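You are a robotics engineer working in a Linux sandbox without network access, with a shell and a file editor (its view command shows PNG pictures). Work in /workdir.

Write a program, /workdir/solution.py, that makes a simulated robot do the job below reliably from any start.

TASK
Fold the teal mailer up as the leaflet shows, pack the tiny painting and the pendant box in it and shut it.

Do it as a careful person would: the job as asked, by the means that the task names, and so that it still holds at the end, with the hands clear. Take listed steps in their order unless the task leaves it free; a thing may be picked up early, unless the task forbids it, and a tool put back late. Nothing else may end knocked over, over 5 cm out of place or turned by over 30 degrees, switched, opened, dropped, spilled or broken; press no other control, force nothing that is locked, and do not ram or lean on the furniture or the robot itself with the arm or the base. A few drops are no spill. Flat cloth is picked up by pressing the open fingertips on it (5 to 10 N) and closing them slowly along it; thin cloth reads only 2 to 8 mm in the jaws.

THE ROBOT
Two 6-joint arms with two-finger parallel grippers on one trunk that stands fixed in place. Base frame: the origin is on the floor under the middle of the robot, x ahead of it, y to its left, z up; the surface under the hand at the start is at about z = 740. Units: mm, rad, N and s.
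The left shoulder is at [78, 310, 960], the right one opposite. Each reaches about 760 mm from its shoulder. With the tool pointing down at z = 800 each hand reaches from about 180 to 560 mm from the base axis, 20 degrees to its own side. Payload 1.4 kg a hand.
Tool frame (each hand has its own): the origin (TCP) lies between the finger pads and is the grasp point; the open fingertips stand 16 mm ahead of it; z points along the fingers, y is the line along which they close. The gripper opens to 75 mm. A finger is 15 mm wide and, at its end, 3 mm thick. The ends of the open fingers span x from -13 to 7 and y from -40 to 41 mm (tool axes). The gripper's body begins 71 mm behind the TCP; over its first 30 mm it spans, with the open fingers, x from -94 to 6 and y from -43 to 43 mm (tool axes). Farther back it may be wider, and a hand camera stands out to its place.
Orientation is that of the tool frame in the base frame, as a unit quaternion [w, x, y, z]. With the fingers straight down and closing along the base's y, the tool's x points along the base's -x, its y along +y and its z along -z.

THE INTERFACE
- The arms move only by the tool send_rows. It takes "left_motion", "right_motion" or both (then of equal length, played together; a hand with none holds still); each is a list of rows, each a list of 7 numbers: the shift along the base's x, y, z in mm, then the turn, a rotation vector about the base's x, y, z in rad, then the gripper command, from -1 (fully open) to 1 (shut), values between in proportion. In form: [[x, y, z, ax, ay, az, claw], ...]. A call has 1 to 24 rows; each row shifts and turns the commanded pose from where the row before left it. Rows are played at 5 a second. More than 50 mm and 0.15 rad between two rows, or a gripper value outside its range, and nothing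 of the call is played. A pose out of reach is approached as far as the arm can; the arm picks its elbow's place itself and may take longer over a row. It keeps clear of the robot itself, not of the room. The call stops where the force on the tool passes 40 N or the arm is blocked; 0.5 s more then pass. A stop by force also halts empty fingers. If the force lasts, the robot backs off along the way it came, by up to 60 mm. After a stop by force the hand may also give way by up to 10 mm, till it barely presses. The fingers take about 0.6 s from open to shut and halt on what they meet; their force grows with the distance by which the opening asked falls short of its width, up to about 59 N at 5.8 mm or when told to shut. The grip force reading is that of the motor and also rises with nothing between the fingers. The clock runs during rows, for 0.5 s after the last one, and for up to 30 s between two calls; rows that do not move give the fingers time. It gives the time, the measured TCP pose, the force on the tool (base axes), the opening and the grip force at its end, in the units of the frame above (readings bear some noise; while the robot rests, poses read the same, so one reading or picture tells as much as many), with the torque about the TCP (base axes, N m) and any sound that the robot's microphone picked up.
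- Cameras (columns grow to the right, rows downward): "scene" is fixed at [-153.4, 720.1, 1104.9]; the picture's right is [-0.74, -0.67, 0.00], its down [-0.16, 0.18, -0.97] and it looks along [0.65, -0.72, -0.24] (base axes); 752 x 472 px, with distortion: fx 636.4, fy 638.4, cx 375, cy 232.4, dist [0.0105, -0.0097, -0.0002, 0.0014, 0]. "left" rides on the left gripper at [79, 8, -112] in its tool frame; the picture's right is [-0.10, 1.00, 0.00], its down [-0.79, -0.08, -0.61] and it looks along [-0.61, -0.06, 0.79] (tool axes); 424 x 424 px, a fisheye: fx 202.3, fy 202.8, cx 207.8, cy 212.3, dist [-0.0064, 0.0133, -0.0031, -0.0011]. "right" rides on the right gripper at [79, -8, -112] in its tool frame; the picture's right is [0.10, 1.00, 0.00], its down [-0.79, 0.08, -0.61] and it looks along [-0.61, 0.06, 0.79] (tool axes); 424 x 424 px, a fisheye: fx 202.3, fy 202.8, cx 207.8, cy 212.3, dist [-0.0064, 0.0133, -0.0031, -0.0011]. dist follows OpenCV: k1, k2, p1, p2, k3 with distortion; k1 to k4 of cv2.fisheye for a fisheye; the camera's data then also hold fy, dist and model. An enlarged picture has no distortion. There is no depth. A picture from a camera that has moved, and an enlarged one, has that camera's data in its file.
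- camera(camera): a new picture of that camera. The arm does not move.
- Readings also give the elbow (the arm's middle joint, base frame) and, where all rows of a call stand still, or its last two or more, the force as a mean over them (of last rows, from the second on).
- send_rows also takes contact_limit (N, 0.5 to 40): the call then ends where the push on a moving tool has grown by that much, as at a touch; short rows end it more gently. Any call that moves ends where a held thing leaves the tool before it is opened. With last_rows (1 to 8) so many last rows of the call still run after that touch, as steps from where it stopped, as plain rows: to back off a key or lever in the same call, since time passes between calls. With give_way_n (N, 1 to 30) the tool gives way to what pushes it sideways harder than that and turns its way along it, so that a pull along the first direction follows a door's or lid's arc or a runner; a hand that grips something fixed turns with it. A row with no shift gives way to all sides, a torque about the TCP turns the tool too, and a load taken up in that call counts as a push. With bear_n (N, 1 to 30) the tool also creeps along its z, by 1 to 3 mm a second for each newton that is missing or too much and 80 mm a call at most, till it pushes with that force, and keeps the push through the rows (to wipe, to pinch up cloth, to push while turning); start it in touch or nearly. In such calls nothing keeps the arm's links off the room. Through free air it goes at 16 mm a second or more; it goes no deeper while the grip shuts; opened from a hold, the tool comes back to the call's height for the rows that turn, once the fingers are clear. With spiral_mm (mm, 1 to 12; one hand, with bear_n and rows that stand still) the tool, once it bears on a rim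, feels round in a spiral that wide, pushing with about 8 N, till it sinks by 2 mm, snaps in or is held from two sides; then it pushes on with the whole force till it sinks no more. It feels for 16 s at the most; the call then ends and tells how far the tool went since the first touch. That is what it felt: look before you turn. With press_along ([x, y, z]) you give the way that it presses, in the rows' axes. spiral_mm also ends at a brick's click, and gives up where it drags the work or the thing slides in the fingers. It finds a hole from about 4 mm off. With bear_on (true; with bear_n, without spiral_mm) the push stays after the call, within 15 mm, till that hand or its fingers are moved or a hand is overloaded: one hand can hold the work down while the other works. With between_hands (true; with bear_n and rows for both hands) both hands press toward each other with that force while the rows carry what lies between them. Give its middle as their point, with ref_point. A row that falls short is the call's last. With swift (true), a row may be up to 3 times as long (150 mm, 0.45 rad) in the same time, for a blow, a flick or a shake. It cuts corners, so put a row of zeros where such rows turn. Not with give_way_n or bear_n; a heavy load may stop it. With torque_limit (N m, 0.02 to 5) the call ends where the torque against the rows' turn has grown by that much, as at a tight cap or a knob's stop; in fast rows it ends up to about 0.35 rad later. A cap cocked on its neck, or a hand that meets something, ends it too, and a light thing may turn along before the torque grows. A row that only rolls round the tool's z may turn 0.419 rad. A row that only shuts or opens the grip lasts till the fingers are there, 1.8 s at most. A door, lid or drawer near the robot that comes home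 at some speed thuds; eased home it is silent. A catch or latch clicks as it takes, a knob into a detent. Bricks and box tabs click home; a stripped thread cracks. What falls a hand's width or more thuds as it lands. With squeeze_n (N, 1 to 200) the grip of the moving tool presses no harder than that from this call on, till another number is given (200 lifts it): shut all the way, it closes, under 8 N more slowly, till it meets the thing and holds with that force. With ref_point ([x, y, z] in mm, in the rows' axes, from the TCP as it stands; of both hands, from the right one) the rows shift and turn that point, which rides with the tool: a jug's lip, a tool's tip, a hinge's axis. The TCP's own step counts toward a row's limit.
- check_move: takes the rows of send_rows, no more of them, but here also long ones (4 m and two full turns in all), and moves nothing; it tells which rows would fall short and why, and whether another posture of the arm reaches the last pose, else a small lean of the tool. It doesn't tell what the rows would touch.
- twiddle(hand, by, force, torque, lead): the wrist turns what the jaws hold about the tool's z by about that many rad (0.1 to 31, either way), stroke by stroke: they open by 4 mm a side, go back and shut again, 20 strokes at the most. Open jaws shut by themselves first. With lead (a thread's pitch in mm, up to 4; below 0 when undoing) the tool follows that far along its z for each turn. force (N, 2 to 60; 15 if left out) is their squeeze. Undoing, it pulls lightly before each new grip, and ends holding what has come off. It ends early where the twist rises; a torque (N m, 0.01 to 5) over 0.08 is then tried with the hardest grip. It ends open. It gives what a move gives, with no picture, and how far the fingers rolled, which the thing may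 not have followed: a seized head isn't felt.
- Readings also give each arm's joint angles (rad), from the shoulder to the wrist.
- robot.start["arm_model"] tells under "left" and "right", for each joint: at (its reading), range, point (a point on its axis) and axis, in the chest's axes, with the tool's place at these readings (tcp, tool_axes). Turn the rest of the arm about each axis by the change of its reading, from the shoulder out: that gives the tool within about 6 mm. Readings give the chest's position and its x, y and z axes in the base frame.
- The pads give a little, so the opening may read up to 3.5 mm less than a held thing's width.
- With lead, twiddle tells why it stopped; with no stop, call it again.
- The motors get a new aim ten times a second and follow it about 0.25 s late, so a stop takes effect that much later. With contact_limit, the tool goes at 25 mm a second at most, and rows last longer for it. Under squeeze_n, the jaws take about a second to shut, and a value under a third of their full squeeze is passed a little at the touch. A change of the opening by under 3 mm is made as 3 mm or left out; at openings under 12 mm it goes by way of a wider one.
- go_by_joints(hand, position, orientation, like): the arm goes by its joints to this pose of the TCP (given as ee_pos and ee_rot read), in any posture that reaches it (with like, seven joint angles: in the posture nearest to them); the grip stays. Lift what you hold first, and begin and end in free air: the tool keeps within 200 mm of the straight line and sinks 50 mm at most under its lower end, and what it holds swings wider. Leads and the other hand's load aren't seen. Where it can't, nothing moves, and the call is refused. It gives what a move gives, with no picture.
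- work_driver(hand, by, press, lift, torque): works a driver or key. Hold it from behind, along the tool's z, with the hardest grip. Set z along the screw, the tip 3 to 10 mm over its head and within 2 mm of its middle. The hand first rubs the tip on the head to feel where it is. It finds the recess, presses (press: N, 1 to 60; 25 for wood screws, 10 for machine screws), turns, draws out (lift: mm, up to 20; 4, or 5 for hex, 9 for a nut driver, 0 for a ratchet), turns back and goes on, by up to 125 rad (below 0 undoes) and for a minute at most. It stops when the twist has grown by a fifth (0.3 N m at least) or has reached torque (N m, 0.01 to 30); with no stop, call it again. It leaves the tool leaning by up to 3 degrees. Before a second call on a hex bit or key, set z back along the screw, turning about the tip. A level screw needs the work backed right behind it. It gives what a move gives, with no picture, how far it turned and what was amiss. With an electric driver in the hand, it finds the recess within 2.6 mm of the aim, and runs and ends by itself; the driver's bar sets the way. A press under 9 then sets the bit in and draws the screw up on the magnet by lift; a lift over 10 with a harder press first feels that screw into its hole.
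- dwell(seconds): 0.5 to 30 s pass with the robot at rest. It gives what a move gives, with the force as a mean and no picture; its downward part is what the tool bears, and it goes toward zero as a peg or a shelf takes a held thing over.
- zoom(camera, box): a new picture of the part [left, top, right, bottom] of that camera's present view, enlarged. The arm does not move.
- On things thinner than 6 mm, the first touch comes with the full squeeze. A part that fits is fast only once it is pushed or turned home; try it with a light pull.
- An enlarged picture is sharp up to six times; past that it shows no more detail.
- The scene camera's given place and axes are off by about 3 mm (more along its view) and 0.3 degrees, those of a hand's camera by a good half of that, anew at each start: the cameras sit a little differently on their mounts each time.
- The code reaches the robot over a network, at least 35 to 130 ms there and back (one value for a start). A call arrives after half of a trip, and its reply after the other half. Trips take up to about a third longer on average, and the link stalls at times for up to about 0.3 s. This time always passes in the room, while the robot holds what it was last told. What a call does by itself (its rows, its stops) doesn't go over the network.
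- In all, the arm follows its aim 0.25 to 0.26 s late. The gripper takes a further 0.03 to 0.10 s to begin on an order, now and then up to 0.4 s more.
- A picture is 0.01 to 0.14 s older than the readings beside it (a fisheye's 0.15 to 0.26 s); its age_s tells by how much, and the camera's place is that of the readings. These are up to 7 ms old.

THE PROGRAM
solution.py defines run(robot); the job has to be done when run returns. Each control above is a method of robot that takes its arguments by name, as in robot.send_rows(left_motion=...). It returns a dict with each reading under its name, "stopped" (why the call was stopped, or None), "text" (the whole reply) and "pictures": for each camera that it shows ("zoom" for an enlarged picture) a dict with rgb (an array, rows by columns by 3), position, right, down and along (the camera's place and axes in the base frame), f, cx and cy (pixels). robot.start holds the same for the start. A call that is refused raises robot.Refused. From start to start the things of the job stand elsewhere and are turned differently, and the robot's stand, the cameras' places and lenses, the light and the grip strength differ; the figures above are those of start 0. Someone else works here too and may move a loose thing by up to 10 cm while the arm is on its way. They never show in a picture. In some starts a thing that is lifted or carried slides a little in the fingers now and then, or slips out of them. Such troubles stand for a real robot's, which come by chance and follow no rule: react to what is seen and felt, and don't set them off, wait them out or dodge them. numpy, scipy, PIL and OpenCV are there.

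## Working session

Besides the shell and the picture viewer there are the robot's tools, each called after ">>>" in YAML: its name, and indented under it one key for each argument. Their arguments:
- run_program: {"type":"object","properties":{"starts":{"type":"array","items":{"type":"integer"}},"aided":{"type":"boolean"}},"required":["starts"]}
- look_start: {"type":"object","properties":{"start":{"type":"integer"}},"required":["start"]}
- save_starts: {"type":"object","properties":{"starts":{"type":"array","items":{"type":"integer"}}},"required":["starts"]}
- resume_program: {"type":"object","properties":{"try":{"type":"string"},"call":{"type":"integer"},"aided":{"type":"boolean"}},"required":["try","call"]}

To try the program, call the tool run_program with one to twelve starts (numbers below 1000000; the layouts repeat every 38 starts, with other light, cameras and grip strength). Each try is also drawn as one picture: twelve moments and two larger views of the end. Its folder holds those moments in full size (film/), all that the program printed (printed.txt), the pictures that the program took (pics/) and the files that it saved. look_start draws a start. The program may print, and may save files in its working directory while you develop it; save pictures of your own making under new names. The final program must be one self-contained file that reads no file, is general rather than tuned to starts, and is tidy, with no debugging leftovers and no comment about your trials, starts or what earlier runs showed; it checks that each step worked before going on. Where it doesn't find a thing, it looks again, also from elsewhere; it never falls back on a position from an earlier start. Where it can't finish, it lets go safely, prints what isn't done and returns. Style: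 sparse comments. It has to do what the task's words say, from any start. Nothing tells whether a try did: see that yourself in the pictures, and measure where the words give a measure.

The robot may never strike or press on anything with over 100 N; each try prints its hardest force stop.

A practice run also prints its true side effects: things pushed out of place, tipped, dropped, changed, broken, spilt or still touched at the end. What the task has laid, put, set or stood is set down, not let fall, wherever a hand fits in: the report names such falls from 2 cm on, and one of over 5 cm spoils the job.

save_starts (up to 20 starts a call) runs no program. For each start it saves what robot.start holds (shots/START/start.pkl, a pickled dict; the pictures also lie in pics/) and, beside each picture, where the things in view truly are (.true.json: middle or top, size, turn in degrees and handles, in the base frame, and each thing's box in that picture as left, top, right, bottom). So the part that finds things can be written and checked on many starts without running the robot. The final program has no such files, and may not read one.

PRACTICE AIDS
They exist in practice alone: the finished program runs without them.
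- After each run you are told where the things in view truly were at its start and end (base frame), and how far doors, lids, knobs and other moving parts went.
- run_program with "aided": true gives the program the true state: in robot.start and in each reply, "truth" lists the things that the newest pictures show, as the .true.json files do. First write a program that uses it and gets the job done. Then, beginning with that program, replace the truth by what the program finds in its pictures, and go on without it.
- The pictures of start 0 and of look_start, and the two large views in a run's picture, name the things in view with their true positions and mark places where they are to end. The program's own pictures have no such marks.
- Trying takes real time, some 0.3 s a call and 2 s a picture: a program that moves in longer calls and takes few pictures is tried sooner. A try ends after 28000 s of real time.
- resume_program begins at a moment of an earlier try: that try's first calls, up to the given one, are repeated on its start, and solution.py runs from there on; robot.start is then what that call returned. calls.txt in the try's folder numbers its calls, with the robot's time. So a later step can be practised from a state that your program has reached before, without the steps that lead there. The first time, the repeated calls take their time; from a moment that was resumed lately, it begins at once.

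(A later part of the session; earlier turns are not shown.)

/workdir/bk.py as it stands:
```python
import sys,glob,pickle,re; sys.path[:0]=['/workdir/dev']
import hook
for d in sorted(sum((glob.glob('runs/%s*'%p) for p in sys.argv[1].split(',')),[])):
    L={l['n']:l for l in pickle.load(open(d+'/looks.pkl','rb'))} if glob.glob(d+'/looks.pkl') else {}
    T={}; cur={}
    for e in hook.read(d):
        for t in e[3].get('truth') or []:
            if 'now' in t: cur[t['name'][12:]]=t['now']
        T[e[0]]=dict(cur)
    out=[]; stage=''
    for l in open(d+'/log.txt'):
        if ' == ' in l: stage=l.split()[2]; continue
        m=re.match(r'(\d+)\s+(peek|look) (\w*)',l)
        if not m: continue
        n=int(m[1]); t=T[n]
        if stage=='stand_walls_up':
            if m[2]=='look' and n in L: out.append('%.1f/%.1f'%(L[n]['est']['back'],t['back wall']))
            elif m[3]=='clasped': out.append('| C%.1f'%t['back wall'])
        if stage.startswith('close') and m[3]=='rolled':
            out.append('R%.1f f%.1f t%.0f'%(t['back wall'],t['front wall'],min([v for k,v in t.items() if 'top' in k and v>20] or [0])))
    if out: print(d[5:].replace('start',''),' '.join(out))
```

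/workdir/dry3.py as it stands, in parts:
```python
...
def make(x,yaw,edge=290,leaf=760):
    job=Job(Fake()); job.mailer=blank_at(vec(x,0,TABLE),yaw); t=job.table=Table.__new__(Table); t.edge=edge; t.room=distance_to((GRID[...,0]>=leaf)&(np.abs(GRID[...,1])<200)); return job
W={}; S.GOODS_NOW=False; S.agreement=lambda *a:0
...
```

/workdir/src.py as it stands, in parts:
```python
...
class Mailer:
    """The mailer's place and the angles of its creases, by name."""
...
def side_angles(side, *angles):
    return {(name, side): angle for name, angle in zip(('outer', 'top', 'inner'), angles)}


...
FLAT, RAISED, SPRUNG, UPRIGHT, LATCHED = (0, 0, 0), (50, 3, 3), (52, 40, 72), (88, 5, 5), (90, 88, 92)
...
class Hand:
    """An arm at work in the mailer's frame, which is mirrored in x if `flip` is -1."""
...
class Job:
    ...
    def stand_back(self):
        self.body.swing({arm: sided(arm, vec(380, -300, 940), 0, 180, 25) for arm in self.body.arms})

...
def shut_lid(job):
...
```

```bash
cd /workdir && python3 bk.py 075,077,082; cat dev/drive.py
```

```text
075_51 82.7/83.3 89.1/90.3 | C90.8 90.3/91.0 91.4/91.1 R90.7 f87.8 t78 R90.4 f87.8 t80
075_52 81.0/81.2 86.8/87.5 88.3/89.0 | C89.0 88.2/89.0 89.2/88.8 R88.5 f87.5 t82 R88.8 f87.9 t81
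075_53 80.9/81.4 90.3/91.6 | C91.7 90.6/91.7 91.3/91.5 R91.5 f88.1 t67 R91.2 f88.1 t79
075_54 80.3/81.4 85.7/87.2 88.3/89.6 | C89.9 89.3/89.9 90.3/89.8 R89.7 f88.4 t80 R90.0 f88.6 t81
075_55 82.6/81.9
077_56 81.6/82.5 90.9/91.2 | C92.5 91.7/92.5 92.0/92.5 R91.1 f87.2 t79 R90.9 f87.9 t81
077_57 80.9/81.4 89.1/90.4 | C91.1 90.7/91.2 92.0/91.2 R90.0 f88.1 t79 R90.3 f87.9 t80
077_58 81.1/81.5 86.1/87.8 87.4/89.5 | C89.5 88.6/89.5 90.0/89.4 R89.5 f87.9 t81 R89.7 f88.0 t80
077_59 80.5/81.8 83.9/85.9 85.8/87.0 85.8/87.0 85.9/87.0 85.9/87.0 | C89.9 89.2/89.9 89.6/89.7 R89.2 f88.0 t85 R89.5 f88.0 t80
077_60 81.4/81.0 87.4/87.3 | C87.3 88.0/87.4 87.2/87.3 R87.2 f88.1 t81 R87.7 f88.2 t78
077_61 81.9/82.0 87.8/88.6 | C88.7 88.0/88.7 89.9/88.7 R88.4 f88.2 t81 R88.6 f88.2 t78
077_63 81.1/81.6 86.7/88.1 89.7/91.0 | C91.1 91.1/91.2 91.5/91.2 R90.8 f87.9 t78 R91.1 f87.9 t81
077_65 80.7/82.0 84.7/85.7 86.8/87.6 87.1/87.8 | C85.9 85.0/85.8 86.1/85.7 R85.7 f87.9 t78 R87.8 f87.8 t82
082_102 78.5/80.7 88.7/90.9 | C92.1 91.4/92.2 92.0/92.2 R91.8 f88.1 t35 73.4/78.2 86.8/88.1 87.3/88.7 | C91.1 90.0/91.3 90.7/90.7 78.5/78.1 85.7/87.7 90.5/92.5 | C92.4 91.6/92.4 90.1/91.3 79.5/78.2 85.7/85.6 87.7/87.7 | C87.8 88.0/87.8 88.5/87.5
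082_67 81.1/81.3 87.7/87.9 | C88.0 87.5/88.1 88.9/88.0 R88.0 f89.1 t81 R88.3 f89.1 t79
082_68 80.5/81.2 85.0/86.4 88.8/90.1 | C90.1 89.6/90.2 90.3/90.0 R89.3 f87.4 t81 R89.6 f87.9 t80
082_69 81.3/82.2 86.0/87.4 88.0/88.9 | C89.1 88.5/89.1 89.1/89.0 R88.5 f88.1 t86 R88.6 f88.1 t80
082_70 81.9/82.4 86.3/87.0 88.4/88.7 | C88.7 89.4/88.7 89.2/88.5 R88.6 f88.4 t86 R88.8 f88.5 t82
082_71 81.6/82.6 84.7/86.2 86.9/88.6 87.7/88.8 | C86.8 86.3/86.8 88.8/86.7 R86.6 f87.3 t81 R87.8 f87.8 t81
082_72 80.5/81.1 84.3/85.5 86.9/88.4 85.6/86.9 85.5/86.8 85.5/86.7 | C91.5 90.2/91.5 90.7/91.1 R91.1 f87.6 t82 R91.1 f87.9 t82
082_73 81.8/82.3 86.1/87.1 89.0/90.0 | C90.1 90.0/90.1 91.0/90.0 R89.9 f87.6 t82 R90.1 f88.2 t82
082_75 81.9/82.1 88.2/89.1 | C89.4 89.0/89.4 90.7/89.4 R89.3 f88.3 t79 R89.4 f88.3 t79
082_95 80.9/82.8 90.6/91.9 | C92.5 92.0/92.6 92.0/92.5 R90.8 f87.5 t80 R90.9 f87.9 t80
"""dev driver: stage loop with logs, saved states and an optional truth feed"""
import sys, os, glob, pickle, traceback, shutil, importlib.util, numpy as np
import hook
from hook import log
NAMES={'front wall':'front','back wall':'back','lid':'lid','tuck flap':'tuck'}
for w,s in(('right',1),('left',-1)):
    NAMES.update({w+' '+a:(b,s) for a,b in(('front ear','front ear'),('back ear','back ear'),('outer wall','outer'),('wall top','top'),('inner wall','inner'),('lid wing','wing'))})
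GOODS={'painting':'tiny painting','pendant box':'pendant box'}
def short(k): return k if isinstance(k,str) else {'front ear':'fe','back ear':'be','outer':'o','top':'t','inner':'i','wing':'w'}[k[0]]+'+-'[k[1]<0]
def true_values(R,off,since=0):
    m=R.truth['teal mailer']; v={'x':m['centre'][0]+off[0],'y':m['centre'][1]+off[1],'yaw':m['yaw']}
    v.update({NAMES[k[12:]]:t['now'] for k,t in R.truth.items() if 'now' in t and t['n']>=since}); return v,m
def key(r): return np.r_[r['time']/100,r['left_joint angles'],r['right_joint angles']]
def drive(robot,S,truth=False,stop=None,first=None,troubles=4):
    R=hook.Rec(robot); D=dict(off=np.zeros(3),shown={},looks=[]); shutil.copy(S.__file__,'src_used.py')
    def hands(job):
        o=[]
        for h in(job.main,job.other):
            if h:
                p,g=h.pose(),h.goal(); o.append('%s%s e%s w%.0f'%(h.arm.name[0].upper(),np.rint(p.p).astype(int),np.rint(p.p-g.p).astype(int),p.width))
        return ' '.join(o)
    def changed(v):
        o=[]
        for k,a in v.items():
            if k not in('x','y','yaw') and abs(a-D['shown'].get(k,0))>1.5: o.append('%s=%.0f'%(short(k),a)); D['shown'][k]=a
        return ' '.join(o)
    def note(job,kind,*a):
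        if kind=='look':
            shots,guess,creases=a; v,m=true_values(R,D['off'],R.n-len(shots)); e=job.mailer
            bad=' '.join('%s%+.0f'%(short(k),e[k]-t) for k,t in v.items() if k not in("x","y","yaw") and abs(e[k]-t)>({"front":4,"back":2,"lid":3,"tuck":4}.get(k,22)))
            log(R.n,'  look',[round(v[k]) for k in('x','y','yaw')],'t%d'%m['tilt'],changed(v),'| err %.1f %.1f %.1f'%(e['x']-v['x'],e['y']-v['y'],S.wrap(e['yaw']-v['yaw'])),bad)
            D['looks'].append(dict(n=R.n,stage=D['stage'],cams=[job.eyes.camera(s) for s in shots],guess=guess.values,creases=dict(creases),truth=v,tilt=m['tilt'],est=e.values,arms=[(x.side,x.link_angles()+x.error[:6],x.pose()[:3]) for x in job.body.arms]))
            pickle.dump(D['looks'],open('looks.pkl','wb'))
            if truth: v['yaw']=e['yaw']+S.wrap(v['yaw']-e['yaw']); job.mailer=guess.but(v)
        elif kind=='item':
            name,it=a; t=R.truth[GOODS[name]]
            log(R.n,'  item',name,t['centre'],t['yaw'],'t%d'%t['tilt'],'| err',it and np.r_[(it.p-t['centre']-D['off'])[:2],S.wrap(it.yaw-t['yaw'],180)])
        else: log(R.n,'  ',kind,*a)
    def peek(job,tag):
        m=job.mailer; job.eyes.scene_shot(m.origin+m.axes@S.vec(0,40,40),480)
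        if 'teal mailer' not in R.truth: return log(R.n,'  peek',tag,hands(job))
        v,t=true_values(R,D['off'],R.n); log(R.n,'  peek',tag,'d[%.0f %.0f %.0f] t%d'%(v['x']-m['x'],v['y']-m['y'],S.wrap(v['yaw']-m['yaw']),t['tilt']),changed(v),'|',hands(job))
    S.Job.note=note if 'truth' in robot.start else (lambda *a:None); S.Job.peek=peek
    tasks=list(S.TASKS); skip=set(); D['fresh']=True
    if robot.start['time']>0.5:
        K=key(robot.start); f=min(glob.glob('/workdir/runs/*/state_*.key.npy'),key=lambda f:(round(np.abs(np.load(f)-K).sum(),3),-os.path.getmtime(f)))
        job,D,R.n,nxt,R.truth=pickle.load(open(f.replace('.key.npy','.pkl'),'rb')); job.body.robot=job.eyes.robot=R; D['looks']=[]; D['fresh']=True; nxt=first or nxt; log('resumed',f,np.abs(np.load(f)-K).sum())
        while nxt not in [g.__name__ for g in tasks[0].steps]: tasks.pop(0)
        names=[g.__name__ for g in tasks[0].steps]; skip=set(names[:names.index(nxt)])
    else: job=S.Job(R)
    class Stop(BaseException): pass
    def wrapped(f):
        name=f.__name__
        def step(job):
            if name in skip: return skip.discard(name)
            if not D.pop('fresh',False):
                job.body.wait(0.5); job.body.robot=job.eyes.robot=None; views,job.views=job.views,None
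                pickle.dump((job,dict(D,looks=[]),R.n,name,R.truth),open('state_%d.pkl'%R.n,'wb')); np.save('state_%d.key.npy'%R.n,key(R.last)); job.body.robot=job.eyes.robot=R; job.views=views
            D['stage']=name; log(R.n,'==',name,'t=%.0f'%R.reading['time'])
            try: f(job)
            except S.Trouble as e:
                log('TROUBLE',e,' '.join('%s:%d'%(x.name,x.lineno) for x in traceback.extract_tb(e.__traceback__)[1:5])); job.mailer and job.peek('trouble')
                D['troubles']=D.get('troubles',0)+1
                if D['troubles']>=troubles: raise Stop()
                raise
            if name=='survey' and 'teal mailer' in R.truth:
                m=R.truth['teal mailer']; D['off']=np.r_[job.mailer.origin[:2]-m['centre'][:2],0]; log('   offset',D['off'],'edge',job.table.edge)
                for n,it in job.items.items(): job.note('item',n,it)
            if name==stop: raise Stop()
        return step
    D['troubles']=0
    try:
        for t in tasks:
            if not S.carry_out(job,t._replace(steps=[wrapped(f) for f in t.steps])): log('GAVE UP',t.name); break
        else: log('END',R.n,'t=%.0f'%R.reading['time'])
    except Stop: log('STOPPED',R.n)
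    except Exception: log('CRASH',traceback.format_exc()[-900:])
```

```bash
cd /workdir && cat lg.sh; for s in 67 69 72; do W=170 ./lg.sh 082_start$s shut_lid | head -24; echo; done
```

```text
#!/bin/bash
# lg.sh RUN [from-stage] [to-stage]
for d in runs/$1*; do echo "#### $d"; grep -v "  item \|peek gripped" $d/log.txt | awk -v a="== ${2:-}" -v b="== ${3:-zzz}" 'index($0,b){exit} index($0,a){p=1} p' | sed 's/  */ /g; s/\[ /[/g' | cut -c1-${W:-150}; done
#### runs/082_start67
529 == shut_lid t=804
533 peek forks d[0 -3 -0] t0 i-=92 lid=16 tuck=79 | L[83 12 131] e[0 -2 -1] w75 R[82 11 131] e[-1 -2 -2] w75
535 peek forks d[3 -3 -0] t0 w-=96 w+=99 | L[52 12 132] e[-1 -2 0] w75 R[53 9 131] e[-1 -5 -1] w75
537 peek forks d[9 -3 -0] t0 w-=88 lid=42 tuck=72 w+=89 | L[54 -40 106] e[-5 -6 -2] w57 R[56 -40 106] e[-3 -6 -2] w57
541 look [429, 3, -95] t0 | err 0.1 1.3 -0.2 
546 look [429, 3, -95] t0 lid=43 w+=88 | err -0.3 1.2 -0.2 
551 look [429, 3, -95] t0 tuck=78 | err 0.0 0.9 -0.3 
553 peek forks d[3 -1 0] t0 w-=72 w+=70 | L[84 -61 88] e[2 0 -1] w57 R[81 -64 86] e[0 -4 -3] w57
560 look [430, -33, -95] t0 lid=21 tuck=58 | err -1.8 1.1 -0.3 
562 peek taken d[24 -18 1] t0 w-=67 tuck=57 w+=64 | L[-7 5 168] e[5 3 2] w35 R[47 -69 84] e[3 -6 -5] w57
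568 look [452, -50, -94] t0 | err 0.4 1.5 0.0 w++24
575 look [452, -50, -94] t0 w+=66 | err 0.1 0.3 0.2 
TROUBLE the left hand cannot reach shut_lid:2053 tuck_in:2007 lead_on:2005 track:996
576 peek trouble d[-0 -0 -0] t0 | L[8 -22 166] e[4 1 1] w35 R[86 -15 59] e[2 -5 -5] w0
576 trouble the left hand cannot reach
588 look [453, -49, -95] t0 w+=63 | err 0.8 3.2 0.4 w-+22 w++25
589 == shut_lid t=868
593 peek forks d[-1 -3 -0] t0 tuck=74 | L[83 4 128] e[0 -5 -2] w75 R[84 4 128] e[1 -4 -3] w75
595 peek forks d[5 -5 1] t0 t-=89 i-=91 t+=89 i+=90 w-=92 lid=29 tuck=67 w+=100 | L[51 2 125] e[-3 -6 -5] w75 R[54 1 124] e[0 -7 -6] w75
597 peek forks d[14 -5 2] t0 w-=88 lid=44 tuck=64 w+=88 | L[53 -36 106] e[-6 -2 -1] w56 R[55 -39 105] e[-4 -5 -3] w58
601 look [468, -51, -93] t0 | err 0.9 1.7 -0.0 lid+3
606 look [468, -51, -93] t0 tuck=70 | err 1.0 1.9 0.0 
611 look [468, -51, -93] t0 tuck=73 | err 1.3 1.7 0.0 

#### runs/082_start69
569 == shut_lid t=855
573 peek forks d[-1 -0 -0] t0 tuck=78 lid=17 | L[82 13 132] e[0 -1 0] w75 R[82 12 132] e[0 -2 -1] w75
575 peek forks d[2 -0 -0] t0 w+=95 w-=96 | L[54 12 132] e[1 -2 0] w75 R[55 11 132] e[1 -2 -1] w75
577 peek forks d[5 -1 -0] t0 tuck=61 lid=47 w+=97 w-=98 | L[56 -35 107] e[-3 -1 -1] w56 R[57 -36 107] e[-2 -2 -1] w55
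581 look [432, -1, -94] t0 | err 1.1 1.4 0.1 
583 peek forks d[1 -1 -0] t0 lid=45 w+=88 w-=88 | L[80 -41 108] e[0 -1 0] w56 R[81 -42 108] e[-1 -2 0] w55
590 look [434, -1, -94] t0 | err 0.7 1.1 0.0 
592 peek taken d[-1 -1 -0] t0 tuck=65 | L[-8 -28 128] e[4 -1 0] w50 R[82 -45 108] e[0 -4 0] w55
598 look [434, -2, -94] t0 | err 0.7 1.3 0.2 
605 look [434, -2, -94] t0 tuck=67 | err -0.3 0.9 0.4 
611 peek bent d[0 -1 -0] t0 tuck=115 | L[-8 -10 104] e[4 4 3] w47 R[86 -13 61] e[2 -3 -3] w0
615 look [434, -2, -94] t0 | err 1.0 0.7 0.8 
619 peek entering d[-1 -1 -1] t0 tuck=129 lid=48 | L[-11 -12 95] e[1 23 7] w42 R[86 -14 61] e[2 -3 -3] w0
623 peek entered d[-3 0 0] t0 tuck=121 lid=68 | L[-11 -27 75] e[1 19 11] w42 R[86 -14 61] e[1 -3 -3] w0
627 look [432, -1, -93] t0 | err 0.1 -0.0 0.7 tuck+10
629 peek freed d[-0 0 -1] t0 tuck=104 | L[-11 -30 80] e[-1 14 -1] w75 R[86 -13 61] e[1 -3 -3] w0
631 peek lowered d[-0 0 -1] t0 tuck=97 lid=82 | L[-11 -34 68] e[-1 14 3] w75 R[86 -13 61] e[1 -3 -3] w0
640 look [432, -1, -93] t0 | err 1.3 1.2 0.9 
652 look [432, 0, -93] t0 | err 2.3 0.5 0.9 
END 652 t=952

#### runs/082_start72
586 == shut_lid t=866
590 peek forks d[-2 -0 -0] t0 lid=14 tuck=82 w+=58 | L[82 11 133] e[-1 -2 0] w75 R[82 14 133] e[-1 0 0] w75
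592 peek forks d[2 -0 -0] t0 w-=94 w+=98 | L[53 11 133] e[0 -3 0] w75 R[54 10 131] e[0 -4 -1] w75
594 peek forks d[6 -0 1] t0 w-=97 lid=43 tuck=71 | L[55 -36 108] e[-4 -2 0] w56 R[57 -37 107] e[-2 -2 0] w56
598 look [418, 2, -94] t0 | err 1.2 0.3 -0.4 
603 look [419, 2, -94] t0 w-=88 lid=46 w+=88 | err 0.8 -0.4 -0.4 
605 peek forks d[1 0 0] t0 tuck=75 | L[81 -52 98] e[0 -2 0] w56 R[79 -54 97] e[-2 -3 -1] w56
612 look [422, 3, -94] t0 back=91 lid=44 | err 1.4 0.1 -0.7 
614 peek taken d[-1 -0 1] t0 | L[-8 -26 123] e[4 -5 -1] w53 R[82 -60 97] e[0 -5 -1] w56
620 look [422, 2, -94] t0 | err 2.3 0.6 -0.5 
627 look [422, 2, -94] t0 | err 0.5 -0.3 -0.3 
633 peek bent d[-0 0 0] t0 lid=46 tuck=116 | L[-7 -9 104] e[5 4 3] w47 R[85 -13 59] e[1 -5 -5] w0
637 look [423, 2, -94] t0 | err -0.1 0.2 -0.0 tuck+49
641 peek entering d[0 -0 0] t0 lid=52 tuck=126 | L[-10 -14 93] e[2 17 7] w42 R[86 -14 59] e[1 -5 -5] w0
645 peek entered d[-3 1 1] t0 lid=74 tuck=105 | L[-10 -35 72] e[2 10 7] w42 R[85 -14 59] e[1 -5 -5] w0
649 look [420, 3, -93] t0 | err 0.5 -0.8 0.3 tuck+12
651 peek freed d[-1 1 1] t0 lid=76 tuck=101 | L[-10 -43 76] e[0 10 -2] w75 R[85 -13 59] e[1 -4 -5] w0
653 peek lowered d[-1 1 1] t0 lid=88 tuck=92 | L[-10 -46 64] e[0 10 4] w75 R[85 -13 59] e[1 -4 -5] w0
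662 look [420, 3, -92] t0 | err 2.3 2.0 -0.7 
674 look [420, 3, -92] t0 | err 3.6 2.1 -0.7 
END 674 t=966
```

```bash
cd /workdir && grep -n "upper = on_lid" runs/07[0-9]_*/src_used.py runs/08*/src_used.py | awk -F'src_used.py' '{print substr($1,6,3), $2}' | sed 's/:[0-9]*: *//' | uniq | cut -c1-220; python3 sm.py 075,077,082 'shut_lid:forks' d,lid,tuck | cut -c1-230
```

```text
079 upper = on_lid(104.5, lean, x=x - apart[0]) + vec(0, np.interp(lean, [5, 18, 40], [-12, -5, 3]), 3)
080 upper = on_lid(104.5, lean, x=x - apart[0]) + vec(0, np.interp(lean, [5, 18, 45], [-14, -9, 3]), np.interp(lean, [3, 20], [8, 3]))
081 upper = on_lid(104.5, lean, x=x - apart[0]) + vec(0, np.interp(lean, [5, 18, 45], [-14, -9, 3]), np.interp(lean, [3, 20], [8, 3]))
082 upper = on_lid(104.5, lean, x=x - apart[0]) + vec(0, np.interp(lean, [5, 18], [-10, -8]), np.interp(lean, [3, 20], [7, 3]))
075_50 
075_51 482(-3 -1 1/13/84) 484(2 -3 1/16/80) 486(11 -3 1/44/75)
075_52 476(-1 1 -0/13/82) 478(3 -0 -0/13/81) 480(12 -0 -0/45/73)
075_53 521(-0 -1 1/13/83) 523(4 -0 -0/16/80) 525(11 -0 -0/44/73)
075_54 504(-0 -0 0/16/78) 506(3 1 0/18/78) 508(8 1 -1/47/64)
075_55 
077_56 583(-1 -1 -0/15/80) 585(3 -1 1/18/78) 587(7 -2 -0/46/62)
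077_57 559(-2 -1 -0/14/81) 561(0 -0 -0/14/81) 563(10 -0 1/41/79) 636(3 -1 -1/24/76) 638(7 -3 -2/25/76) 640(15 -3 -2/36/91) 665(5 -1 -2/24/76) 667(8 -2 -2/24/76) 669(15 -2 -2/30/96)
077_58 545(-1 -3 0/16/78) 547(1 -3 0/16/78) 549(10 -3 1/45/67)
077_59 636(-2 1 -0/14/82) 638(3 1 -0/17/78) 640(10 0 -0/47/67)
077_60 571(-0 -2 0/14/82) 573(6 0 -1/19/77) 575(14 -1 -1/47/66) 648(2 -4 0/60/65) 650(6 -2 0/47/65) 652(7 -2 0/54/65)
077_61 553(-2 -2 -0/14/82) 555(2 -1 -0/17/79) 557(8 -1 -0/44/75) 630(1 -2 -1/24/75) 632(5 -2 -0/27/75) 634(15 -1 2/49/75) 707(-0 -1 -1/26/75) 709(1 -3 0/29/75) 711(6 -1 0/52/75)
077_62 
077_63 624(-2 -2 0/15/81) 626(2 -1 0/19/77) 628(10 0 -1/48/64)
077_64 
077_65 603(-0 -1 -0/13/83) 605(4 -2 -0/15/81) 607(12 -2 1/44/76) 680(-1 -2 1/81/60) 682(3 0 1/81/60) 684(9 -2 -0/81/60)
082_100 
082_102 
082_67 533(0 -3 -0/16/79) 535(3 -3 -0/16/79) 537(9 -3 -0/42/72) 553(3 -1 0/43/78) 593(-1 -3 -0/21/74) 595(5 -5 1/29/67) 597(14 -5 2/44/64) 613(1 -1 -1/44/80)
082_68 558(-4 -2 0/15/80) 560(0 0 0/15/80) 562(5 0 -1/46/64) 568(-1 -2 -1/42/68)
082_69 573(-1 -0 -0/17/78) 575(2 -0 -0/17/78) 577(5 -1 -0/47/61) 583(1 -1 -0/45/61)
082_70 564(-3 -1 -1/14/82) 566(0 -0 -1/16/80) 568(5 -1 -1/45/66) 579(-1 -1 -1/46/70)
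082_71 562(-1 1 1/16/79) 564(3 3 1/18/77) 566(8 1 -0/46/63) 577(-0 0 0/44/71)
082_72 590(-2 -0 -0/14/82) 592(2 -0 -0/14/82) 594(6 -0 1/43/71) 605(1 0 0/46/75)
082_73 570(0 -0 0/15/82) 572(7 2 -1/18/78) 574(12 1 -1/45/67) 585(-0 -3 0/45/76)
082_74 
082_75 574(-2 -2 1/14/81) 576(1 -2 1/17/79) 578(5 -2 -0/45/66) 589(2 -3 -0/46/70)
082_95 652(-1 -0 -0/15/80) 654(2 -0 -0/18/77) 656(7 -0 -0/45/64) 667(1 0 0/47/70)
```

```bash
cd /workdir && cat dry3.py; cat parts/70_drag.py
```

```text
"""offline reach check of the stages with a perfect robot"""
import sys; sys.path[:0]=['/workdir/dev','/workdir']
import src as S, hook, pickle, numpy as np, traceback
from src import *
np.set_printoptions(precision=1,suppress=True,linewidth=200)
class Fake:
    def __init__(s): s.start=pickle.load(open('shots/5/start.pkl','rb'))
def make(x,yaw,edge=290,leaf=760):
    job=Job(Fake()); job.mailer=blank_at(vec(x,0,TABLE),yaw); t=job.table=Table.__new__(Table); t.edge=edge; t.room=distance_to((GRID[...,0]>=leaf)&(np.abs(GRID[...,1])<200)); return job
W={}; S.GOODS_NOW=False; S.agreement=lambda *a:0
def send(self,commands,**o):
    for i in range(len(next(iter(commands.values())))):
        B={}
        for a in self.arms:
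            q=commands[a][i][0] if a in commands else a.command; B[a]=arm_balls(a.side,q)
            W['reach']=min(W.get('reach',9),inverse(a.side,*forward(a.side,q))[1]); W['plat']=min(W.get('plat',999),platform_gap(*B[a])); W['table']=min(W.get('table',999),(B[a][0][2:,2]-TABLE-B[a][1][2:]).min())
            W['xmax']=max(W.get('xmax',0),(B[a][0][:,0]+B[a][1]).max())
        (c,r),(d,s)=B.values(); W['gap']=min(W.get('gap',999),(np.linalg.norm(c[:,None]-d,axis=-1)-r[:,None]-s).min()); W['rows']=W.get('rows',0)+1
    for a in self.arms: a.q=a.aim+BACKLASH*a.way; a.opening=a.width if a.width else (47 if S.GOODS_NOW else 3)
S.Body.arrive=lambda s,a:None; S.Body.send=send; S.Body.wait=lambda s,t:None
def look(self,creases=(),**k): self.mailer=self.mailer.but(dict(creases))
S.Job.look=look; S.spot_item=lambda job,name,near=None: job.items[name]
if __name__=='__main__':
  for x,yaw,edge,leaf in eval(sys.argv[1]):
    job=make(x,yaw,edge,leaf); job.stand_back(); job.items={'painting':Item('painting',vec(520,400,TABLE),0),'pendant box':Item('pendant box',vec(520,-400,TABLE),0)}; print(x,yaw)
    for f in [f for t in TASKS[2:] for f in t.steps]:
        W.clear(); S.GOODS_NOW=f.__name__=='pack'
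        try: f(job)
        except Trouble as e: print('TROUBLE',e,traceback.format_exc().splitlines()[3:7])
        if W: print('  %-18s'%f.__name__,' '.join('%s %.2f'%kv if kv[0]=='reach' else '%s %.0f'%kv for kv in W.items()))


# ---------------------------------------------------------------- laying the blank ready

# A nook is an inward corner of the blank's outline: where a fingertip sits in it, the way out of it,
# and by how many degrees a push may be off the opposite way before the finger slides out.
Nook = namedtuple('Nook', 'p out spread')
NOOKS = {'notch': (0, -107, -90, 70), 'front': (140, -60.5, -45, 45), 'back': (140, 60.5, 45, 45),
         'wing': (97, 117.5, 20, 70), 'tuck': (77.5, 218, 37, 35)}


def make_nook(name, side):
    x, y, out, spread = NOOKS[name]
    return Nook(vec(side * x, y, 0), heading(out) * (side, 1, 1), spread)


NOOK_PAIRS = [(make_nook(a, -side), make_nook(b, side))
              for a, b in [('wing', 'wing'), ('front', 'back'), ('front', 'wing'), ('front', 'tuck'), ('notch', 'back'),
                           ('notch', 'wing'), ('notch', 'tuck')] for side in (1, -1)][1:]
BLANK_RIM = np.concatenate([points for points, _ in ROUGH_RIMS.values()])


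def blank_at(middle, yaw):
    x, y, _ = middle - 65 * heading(yaw + 90)
    return Mailer({'x': x, 'y': y, 'yaw': yaw})


def blanks_between(a, b, count):
    return [blank_at(a.middle + t * (b.middle - a.middle), a['yaw'] + t * wrap(b['yaw'] - a['yaw']))
            for t in np.linspace(0, 1, count)]


def nook_pose(arm, blank, nook, toward, lean, gap, height, force=NONE):
    """Shut fingertips in a nook of the blank, facing the other hand's."""
    p = blank.origin + blank.axes @ (nook.p + gap * nook.out) + (height + 6 * sin(lean)) * Z
    horn = bearing(blank.axes @ toward) + 90 * arm.side
    return Pose(p, tool(horn, bearing(arm_base(arm.side) - p), lean), 0.0, force)


def drag_hold(job, start, end):
    """For each arm a nook, the direction to the other's and the tool's lean with which to drag, or None."""
    blanks = blanks_between(start, end, 4)
    gaps = [job.table.to_leaflet(blank.origin + BLANK_RIM @ blank.axes.T).min() for blank in blanks]
    if min(gaps[1:]) < min(gaps[0], 12):
        return None

    def fits(arm, nook, toward, lean):
        poses = [nook_pose(arm, blank, nook, toward, lean, 10, 0) for blank in blanks]
        return (all(pose.p[0] > job.table.edge + 18 and has_room(job, arm, pose, 0.15) for pose in poses)
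                and all(arm.reach(shifted(poses[i], 45 * Z)) > 0.05 for i in (0, -1)))

    def firmness(nook, toward):
        places = [blank.origin + blank.axes @ nook.p for blank in blanks]
        pushes = [toward + 0.8 * (q - p) @ blank.axes / (norm(q - p) + 3) for blank, p, q in zip(blanks, places, places[1:])]
        return nook.spread - max(abs(wrap(bearing(push) - bearing(-nook.out))) for push in pushes)

    holds = []
    for a, b in NOOK_PAIRS:
        if (blanks[1].axes @ (a.p - b.p))[1] < 0:
            a, b = b, a
        spread = min((blank.axes @ (a.p - b.p))[1] for blank in blanks)
        ways = (a, unit(b.p - a.p)), (b, unit(a.p - b.p))
        firm = min(firmness(*way) for way in ways)
        if spread > max(140, 0.5 * norm(a.p - b.p)) and firm > -10:
            hold = {}
            for arm, (nook, toward) in zip(job.body.arms, ways):
                hold[arm] = nook, toward, next((lean for lean in (0, 7, 14, 21) if fits(arm, nook, toward, lean)), None)
            leans = [lean for *_, lean in hold.values()]
            if None not in leans:
                holds.append((max(leans) / 2 - spread / 20 - firm, hold))
    return min(holds, key=lambda item: item[0])[1] if holds else None


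def drag(job, end, hold):
    """Cage the blank between two fingertips that slide on the table."""
    body, press, squeeze = job.body, 3.5, 1.5
    count = int(max(norm(end.middle - job.mailer.middle) / 10, abs(wrap(end['yaw'] - job.mailer['yaw'])) / 3)) + 2
    blanks = blanks_between(job.mailer, end, count)

    def poses(blank, gap, height, down=0.0, inward=0.0):
        return {arm: [nook_pose(arm, blank, *way, gap, height, inward * blank.axes @ way[1] - down * Z)]
                for arm, way in hold.items()}

    for key, rows in ((14, 12), 3), ((13, 0, press), 3), ((0, 0, press, squeeze), 4):
        body.move(poses(blanks[0], *key), rows=rows)
    paths = {arm: [poses(blank, 0, 0, press, squeeze)[arm][0] for blank in blanks] for arm in hold}
    body.play({arm: [b._replace(force=b.force + 0.8 * press * unit(b.p - a.p + 1e-6)) for a, b in zip(path, path[1:])]
               for arm, path in paths.items()})
    job.note('tips', *(np.rint(end.axes.T @ (arm.pose().p - arm.goal().p)) for arm in hold))  #D
    for key in (6, 0, 0.5), (10, 8), (14, 45):
        body.move(poses(end, *key), rows=2)
    job.mailer = end


def work_distance(job, best, reach_behind):
    """How far from the robot to fold: on the table, and clear of the leaflet."""
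    leaflet = GRID[(job.table.room == 0) & (np.abs(GRID[..., 1]) < 150)][:, 0].min()
    return max(min(best, leaflet - reach_behind), job.table.edge + 85)


def next_drag(job, goal):
    """Where to drag the blank next, and how: if possible so that one more drag reaches the goal."""
    blank = job.mailer

    def distance(other):
        return norm(other.middle - goal.middle) / 4 + abs(other['yaw'] - goal['yaw'])

    middles = [goal.middle + dx * X for dx in (0, -30, 30, 60)] + [(goal.middle + blank.middle) / 2, blank.middle]
    ends = [blank_at(middle, yaw) for middle in middles for yaw in ramp(blank['yaw'], goal['yaw'], 12)]
    second_best = None
    for end in sorted(ends, key=distance):
        hold = distance(end) < distance(blank) - 3 and drag_hold(job, blank, end)
        if hold:
            if distance(end) < 1 or drag_hold(job, end, goal):
                return end, hold
            second_best = second_best or (end, hold)
    if not second_best:
        raise Trouble('no way was found to drag the flat mailer')
    return second_best


def lay_blank(job):
    """Drag the blank till it lies before the robot with its lid to one side."""
    job.look()
    for _ in range(8):
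        blank = job.mailer
        goal = blank_at(vec(work_distance(job, 400, 232), 0, TABLE), 180 * round(blank['yaw'] / 180))
        slack = 3 if blank['lid'] > 4 else 1
        if norm(blank.middle - goal.middle) < 15 * slack and abs(blank['yaw'] - goal['yaw']) < 5 * slack:
            flip = 1 if goal['yaw'] % 360 else -1
            job.main, job.other = (Hand(job, arm, flip) for arm in job.body.arms[::-flip])
            return
        end, hold = next_drag(job, goal)
        job.body.swing({arm: nook_pose(arm, blank, *way, 14, 45) for arm, way in hold.items()})
        job.look()
        if norm(job.mailer.middle - blank.middle) < 10 and abs(job.mailer['yaw'] - blank['yaw']) < 4:
            job.note('drag to', np.rint([end['x'], end['y'], end['yaw']]), [(*way[0].p[:2].tolist(), way[2]) for way in hold.values()])  #D
            drag(job, end, hold)
            job.look()
    raise Trouble('the flat mailer could not be laid ready')
```

```bash
cd /workdir && cat > dry4.py <<'E'
from dry3 import *
for side in 0,:
  for x in 400,430,445,460,475:
    out=[]
    for y in -30,0,30:
      for dyaw in -7,7:
        job=make(x,-90); job.stand_back(); arms=job.body.arms[::1-2*side]
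        job.main,job.other=(Hand(job,a,-a.side) for a in arms)
        v={'x':x,'y':y,'yaw':-90+dyaw,'back':90,'front':88,'lid':10,'tuck':57,('wing',1):57,('wing',-1):57}; v.update(side_angles(1,*LATCHED)); v.update(side_angles(-1,*LATCHED))
        job.mailer=Mailer(v); W.clear()
        try: shut_lid(job); out.append('%.2f'%W['reach'])
        except Trouble as e: out.append(traceback.extract_tb(e.__traceback__)[2].name[:8])
    print(side,x,out)
E
python3 dry4.py
```

```text
0 400 ['0.46', '0.54', '0.45', '0.56', '0.43', '0.57']
0 430 ['0.39', '0.53', '0.39', '0.56', '0.37', '0.55']
0 445 ['0.35', '0.43', '0.35', '0.53', '0.33', '0.52']
0 460 ['0.26', '0.32', '0.30', '0.48', '0.28', '0.50']
0 475 ['0.16', '0.22', '0.25', '0.37', '0.23', '0.47']
```

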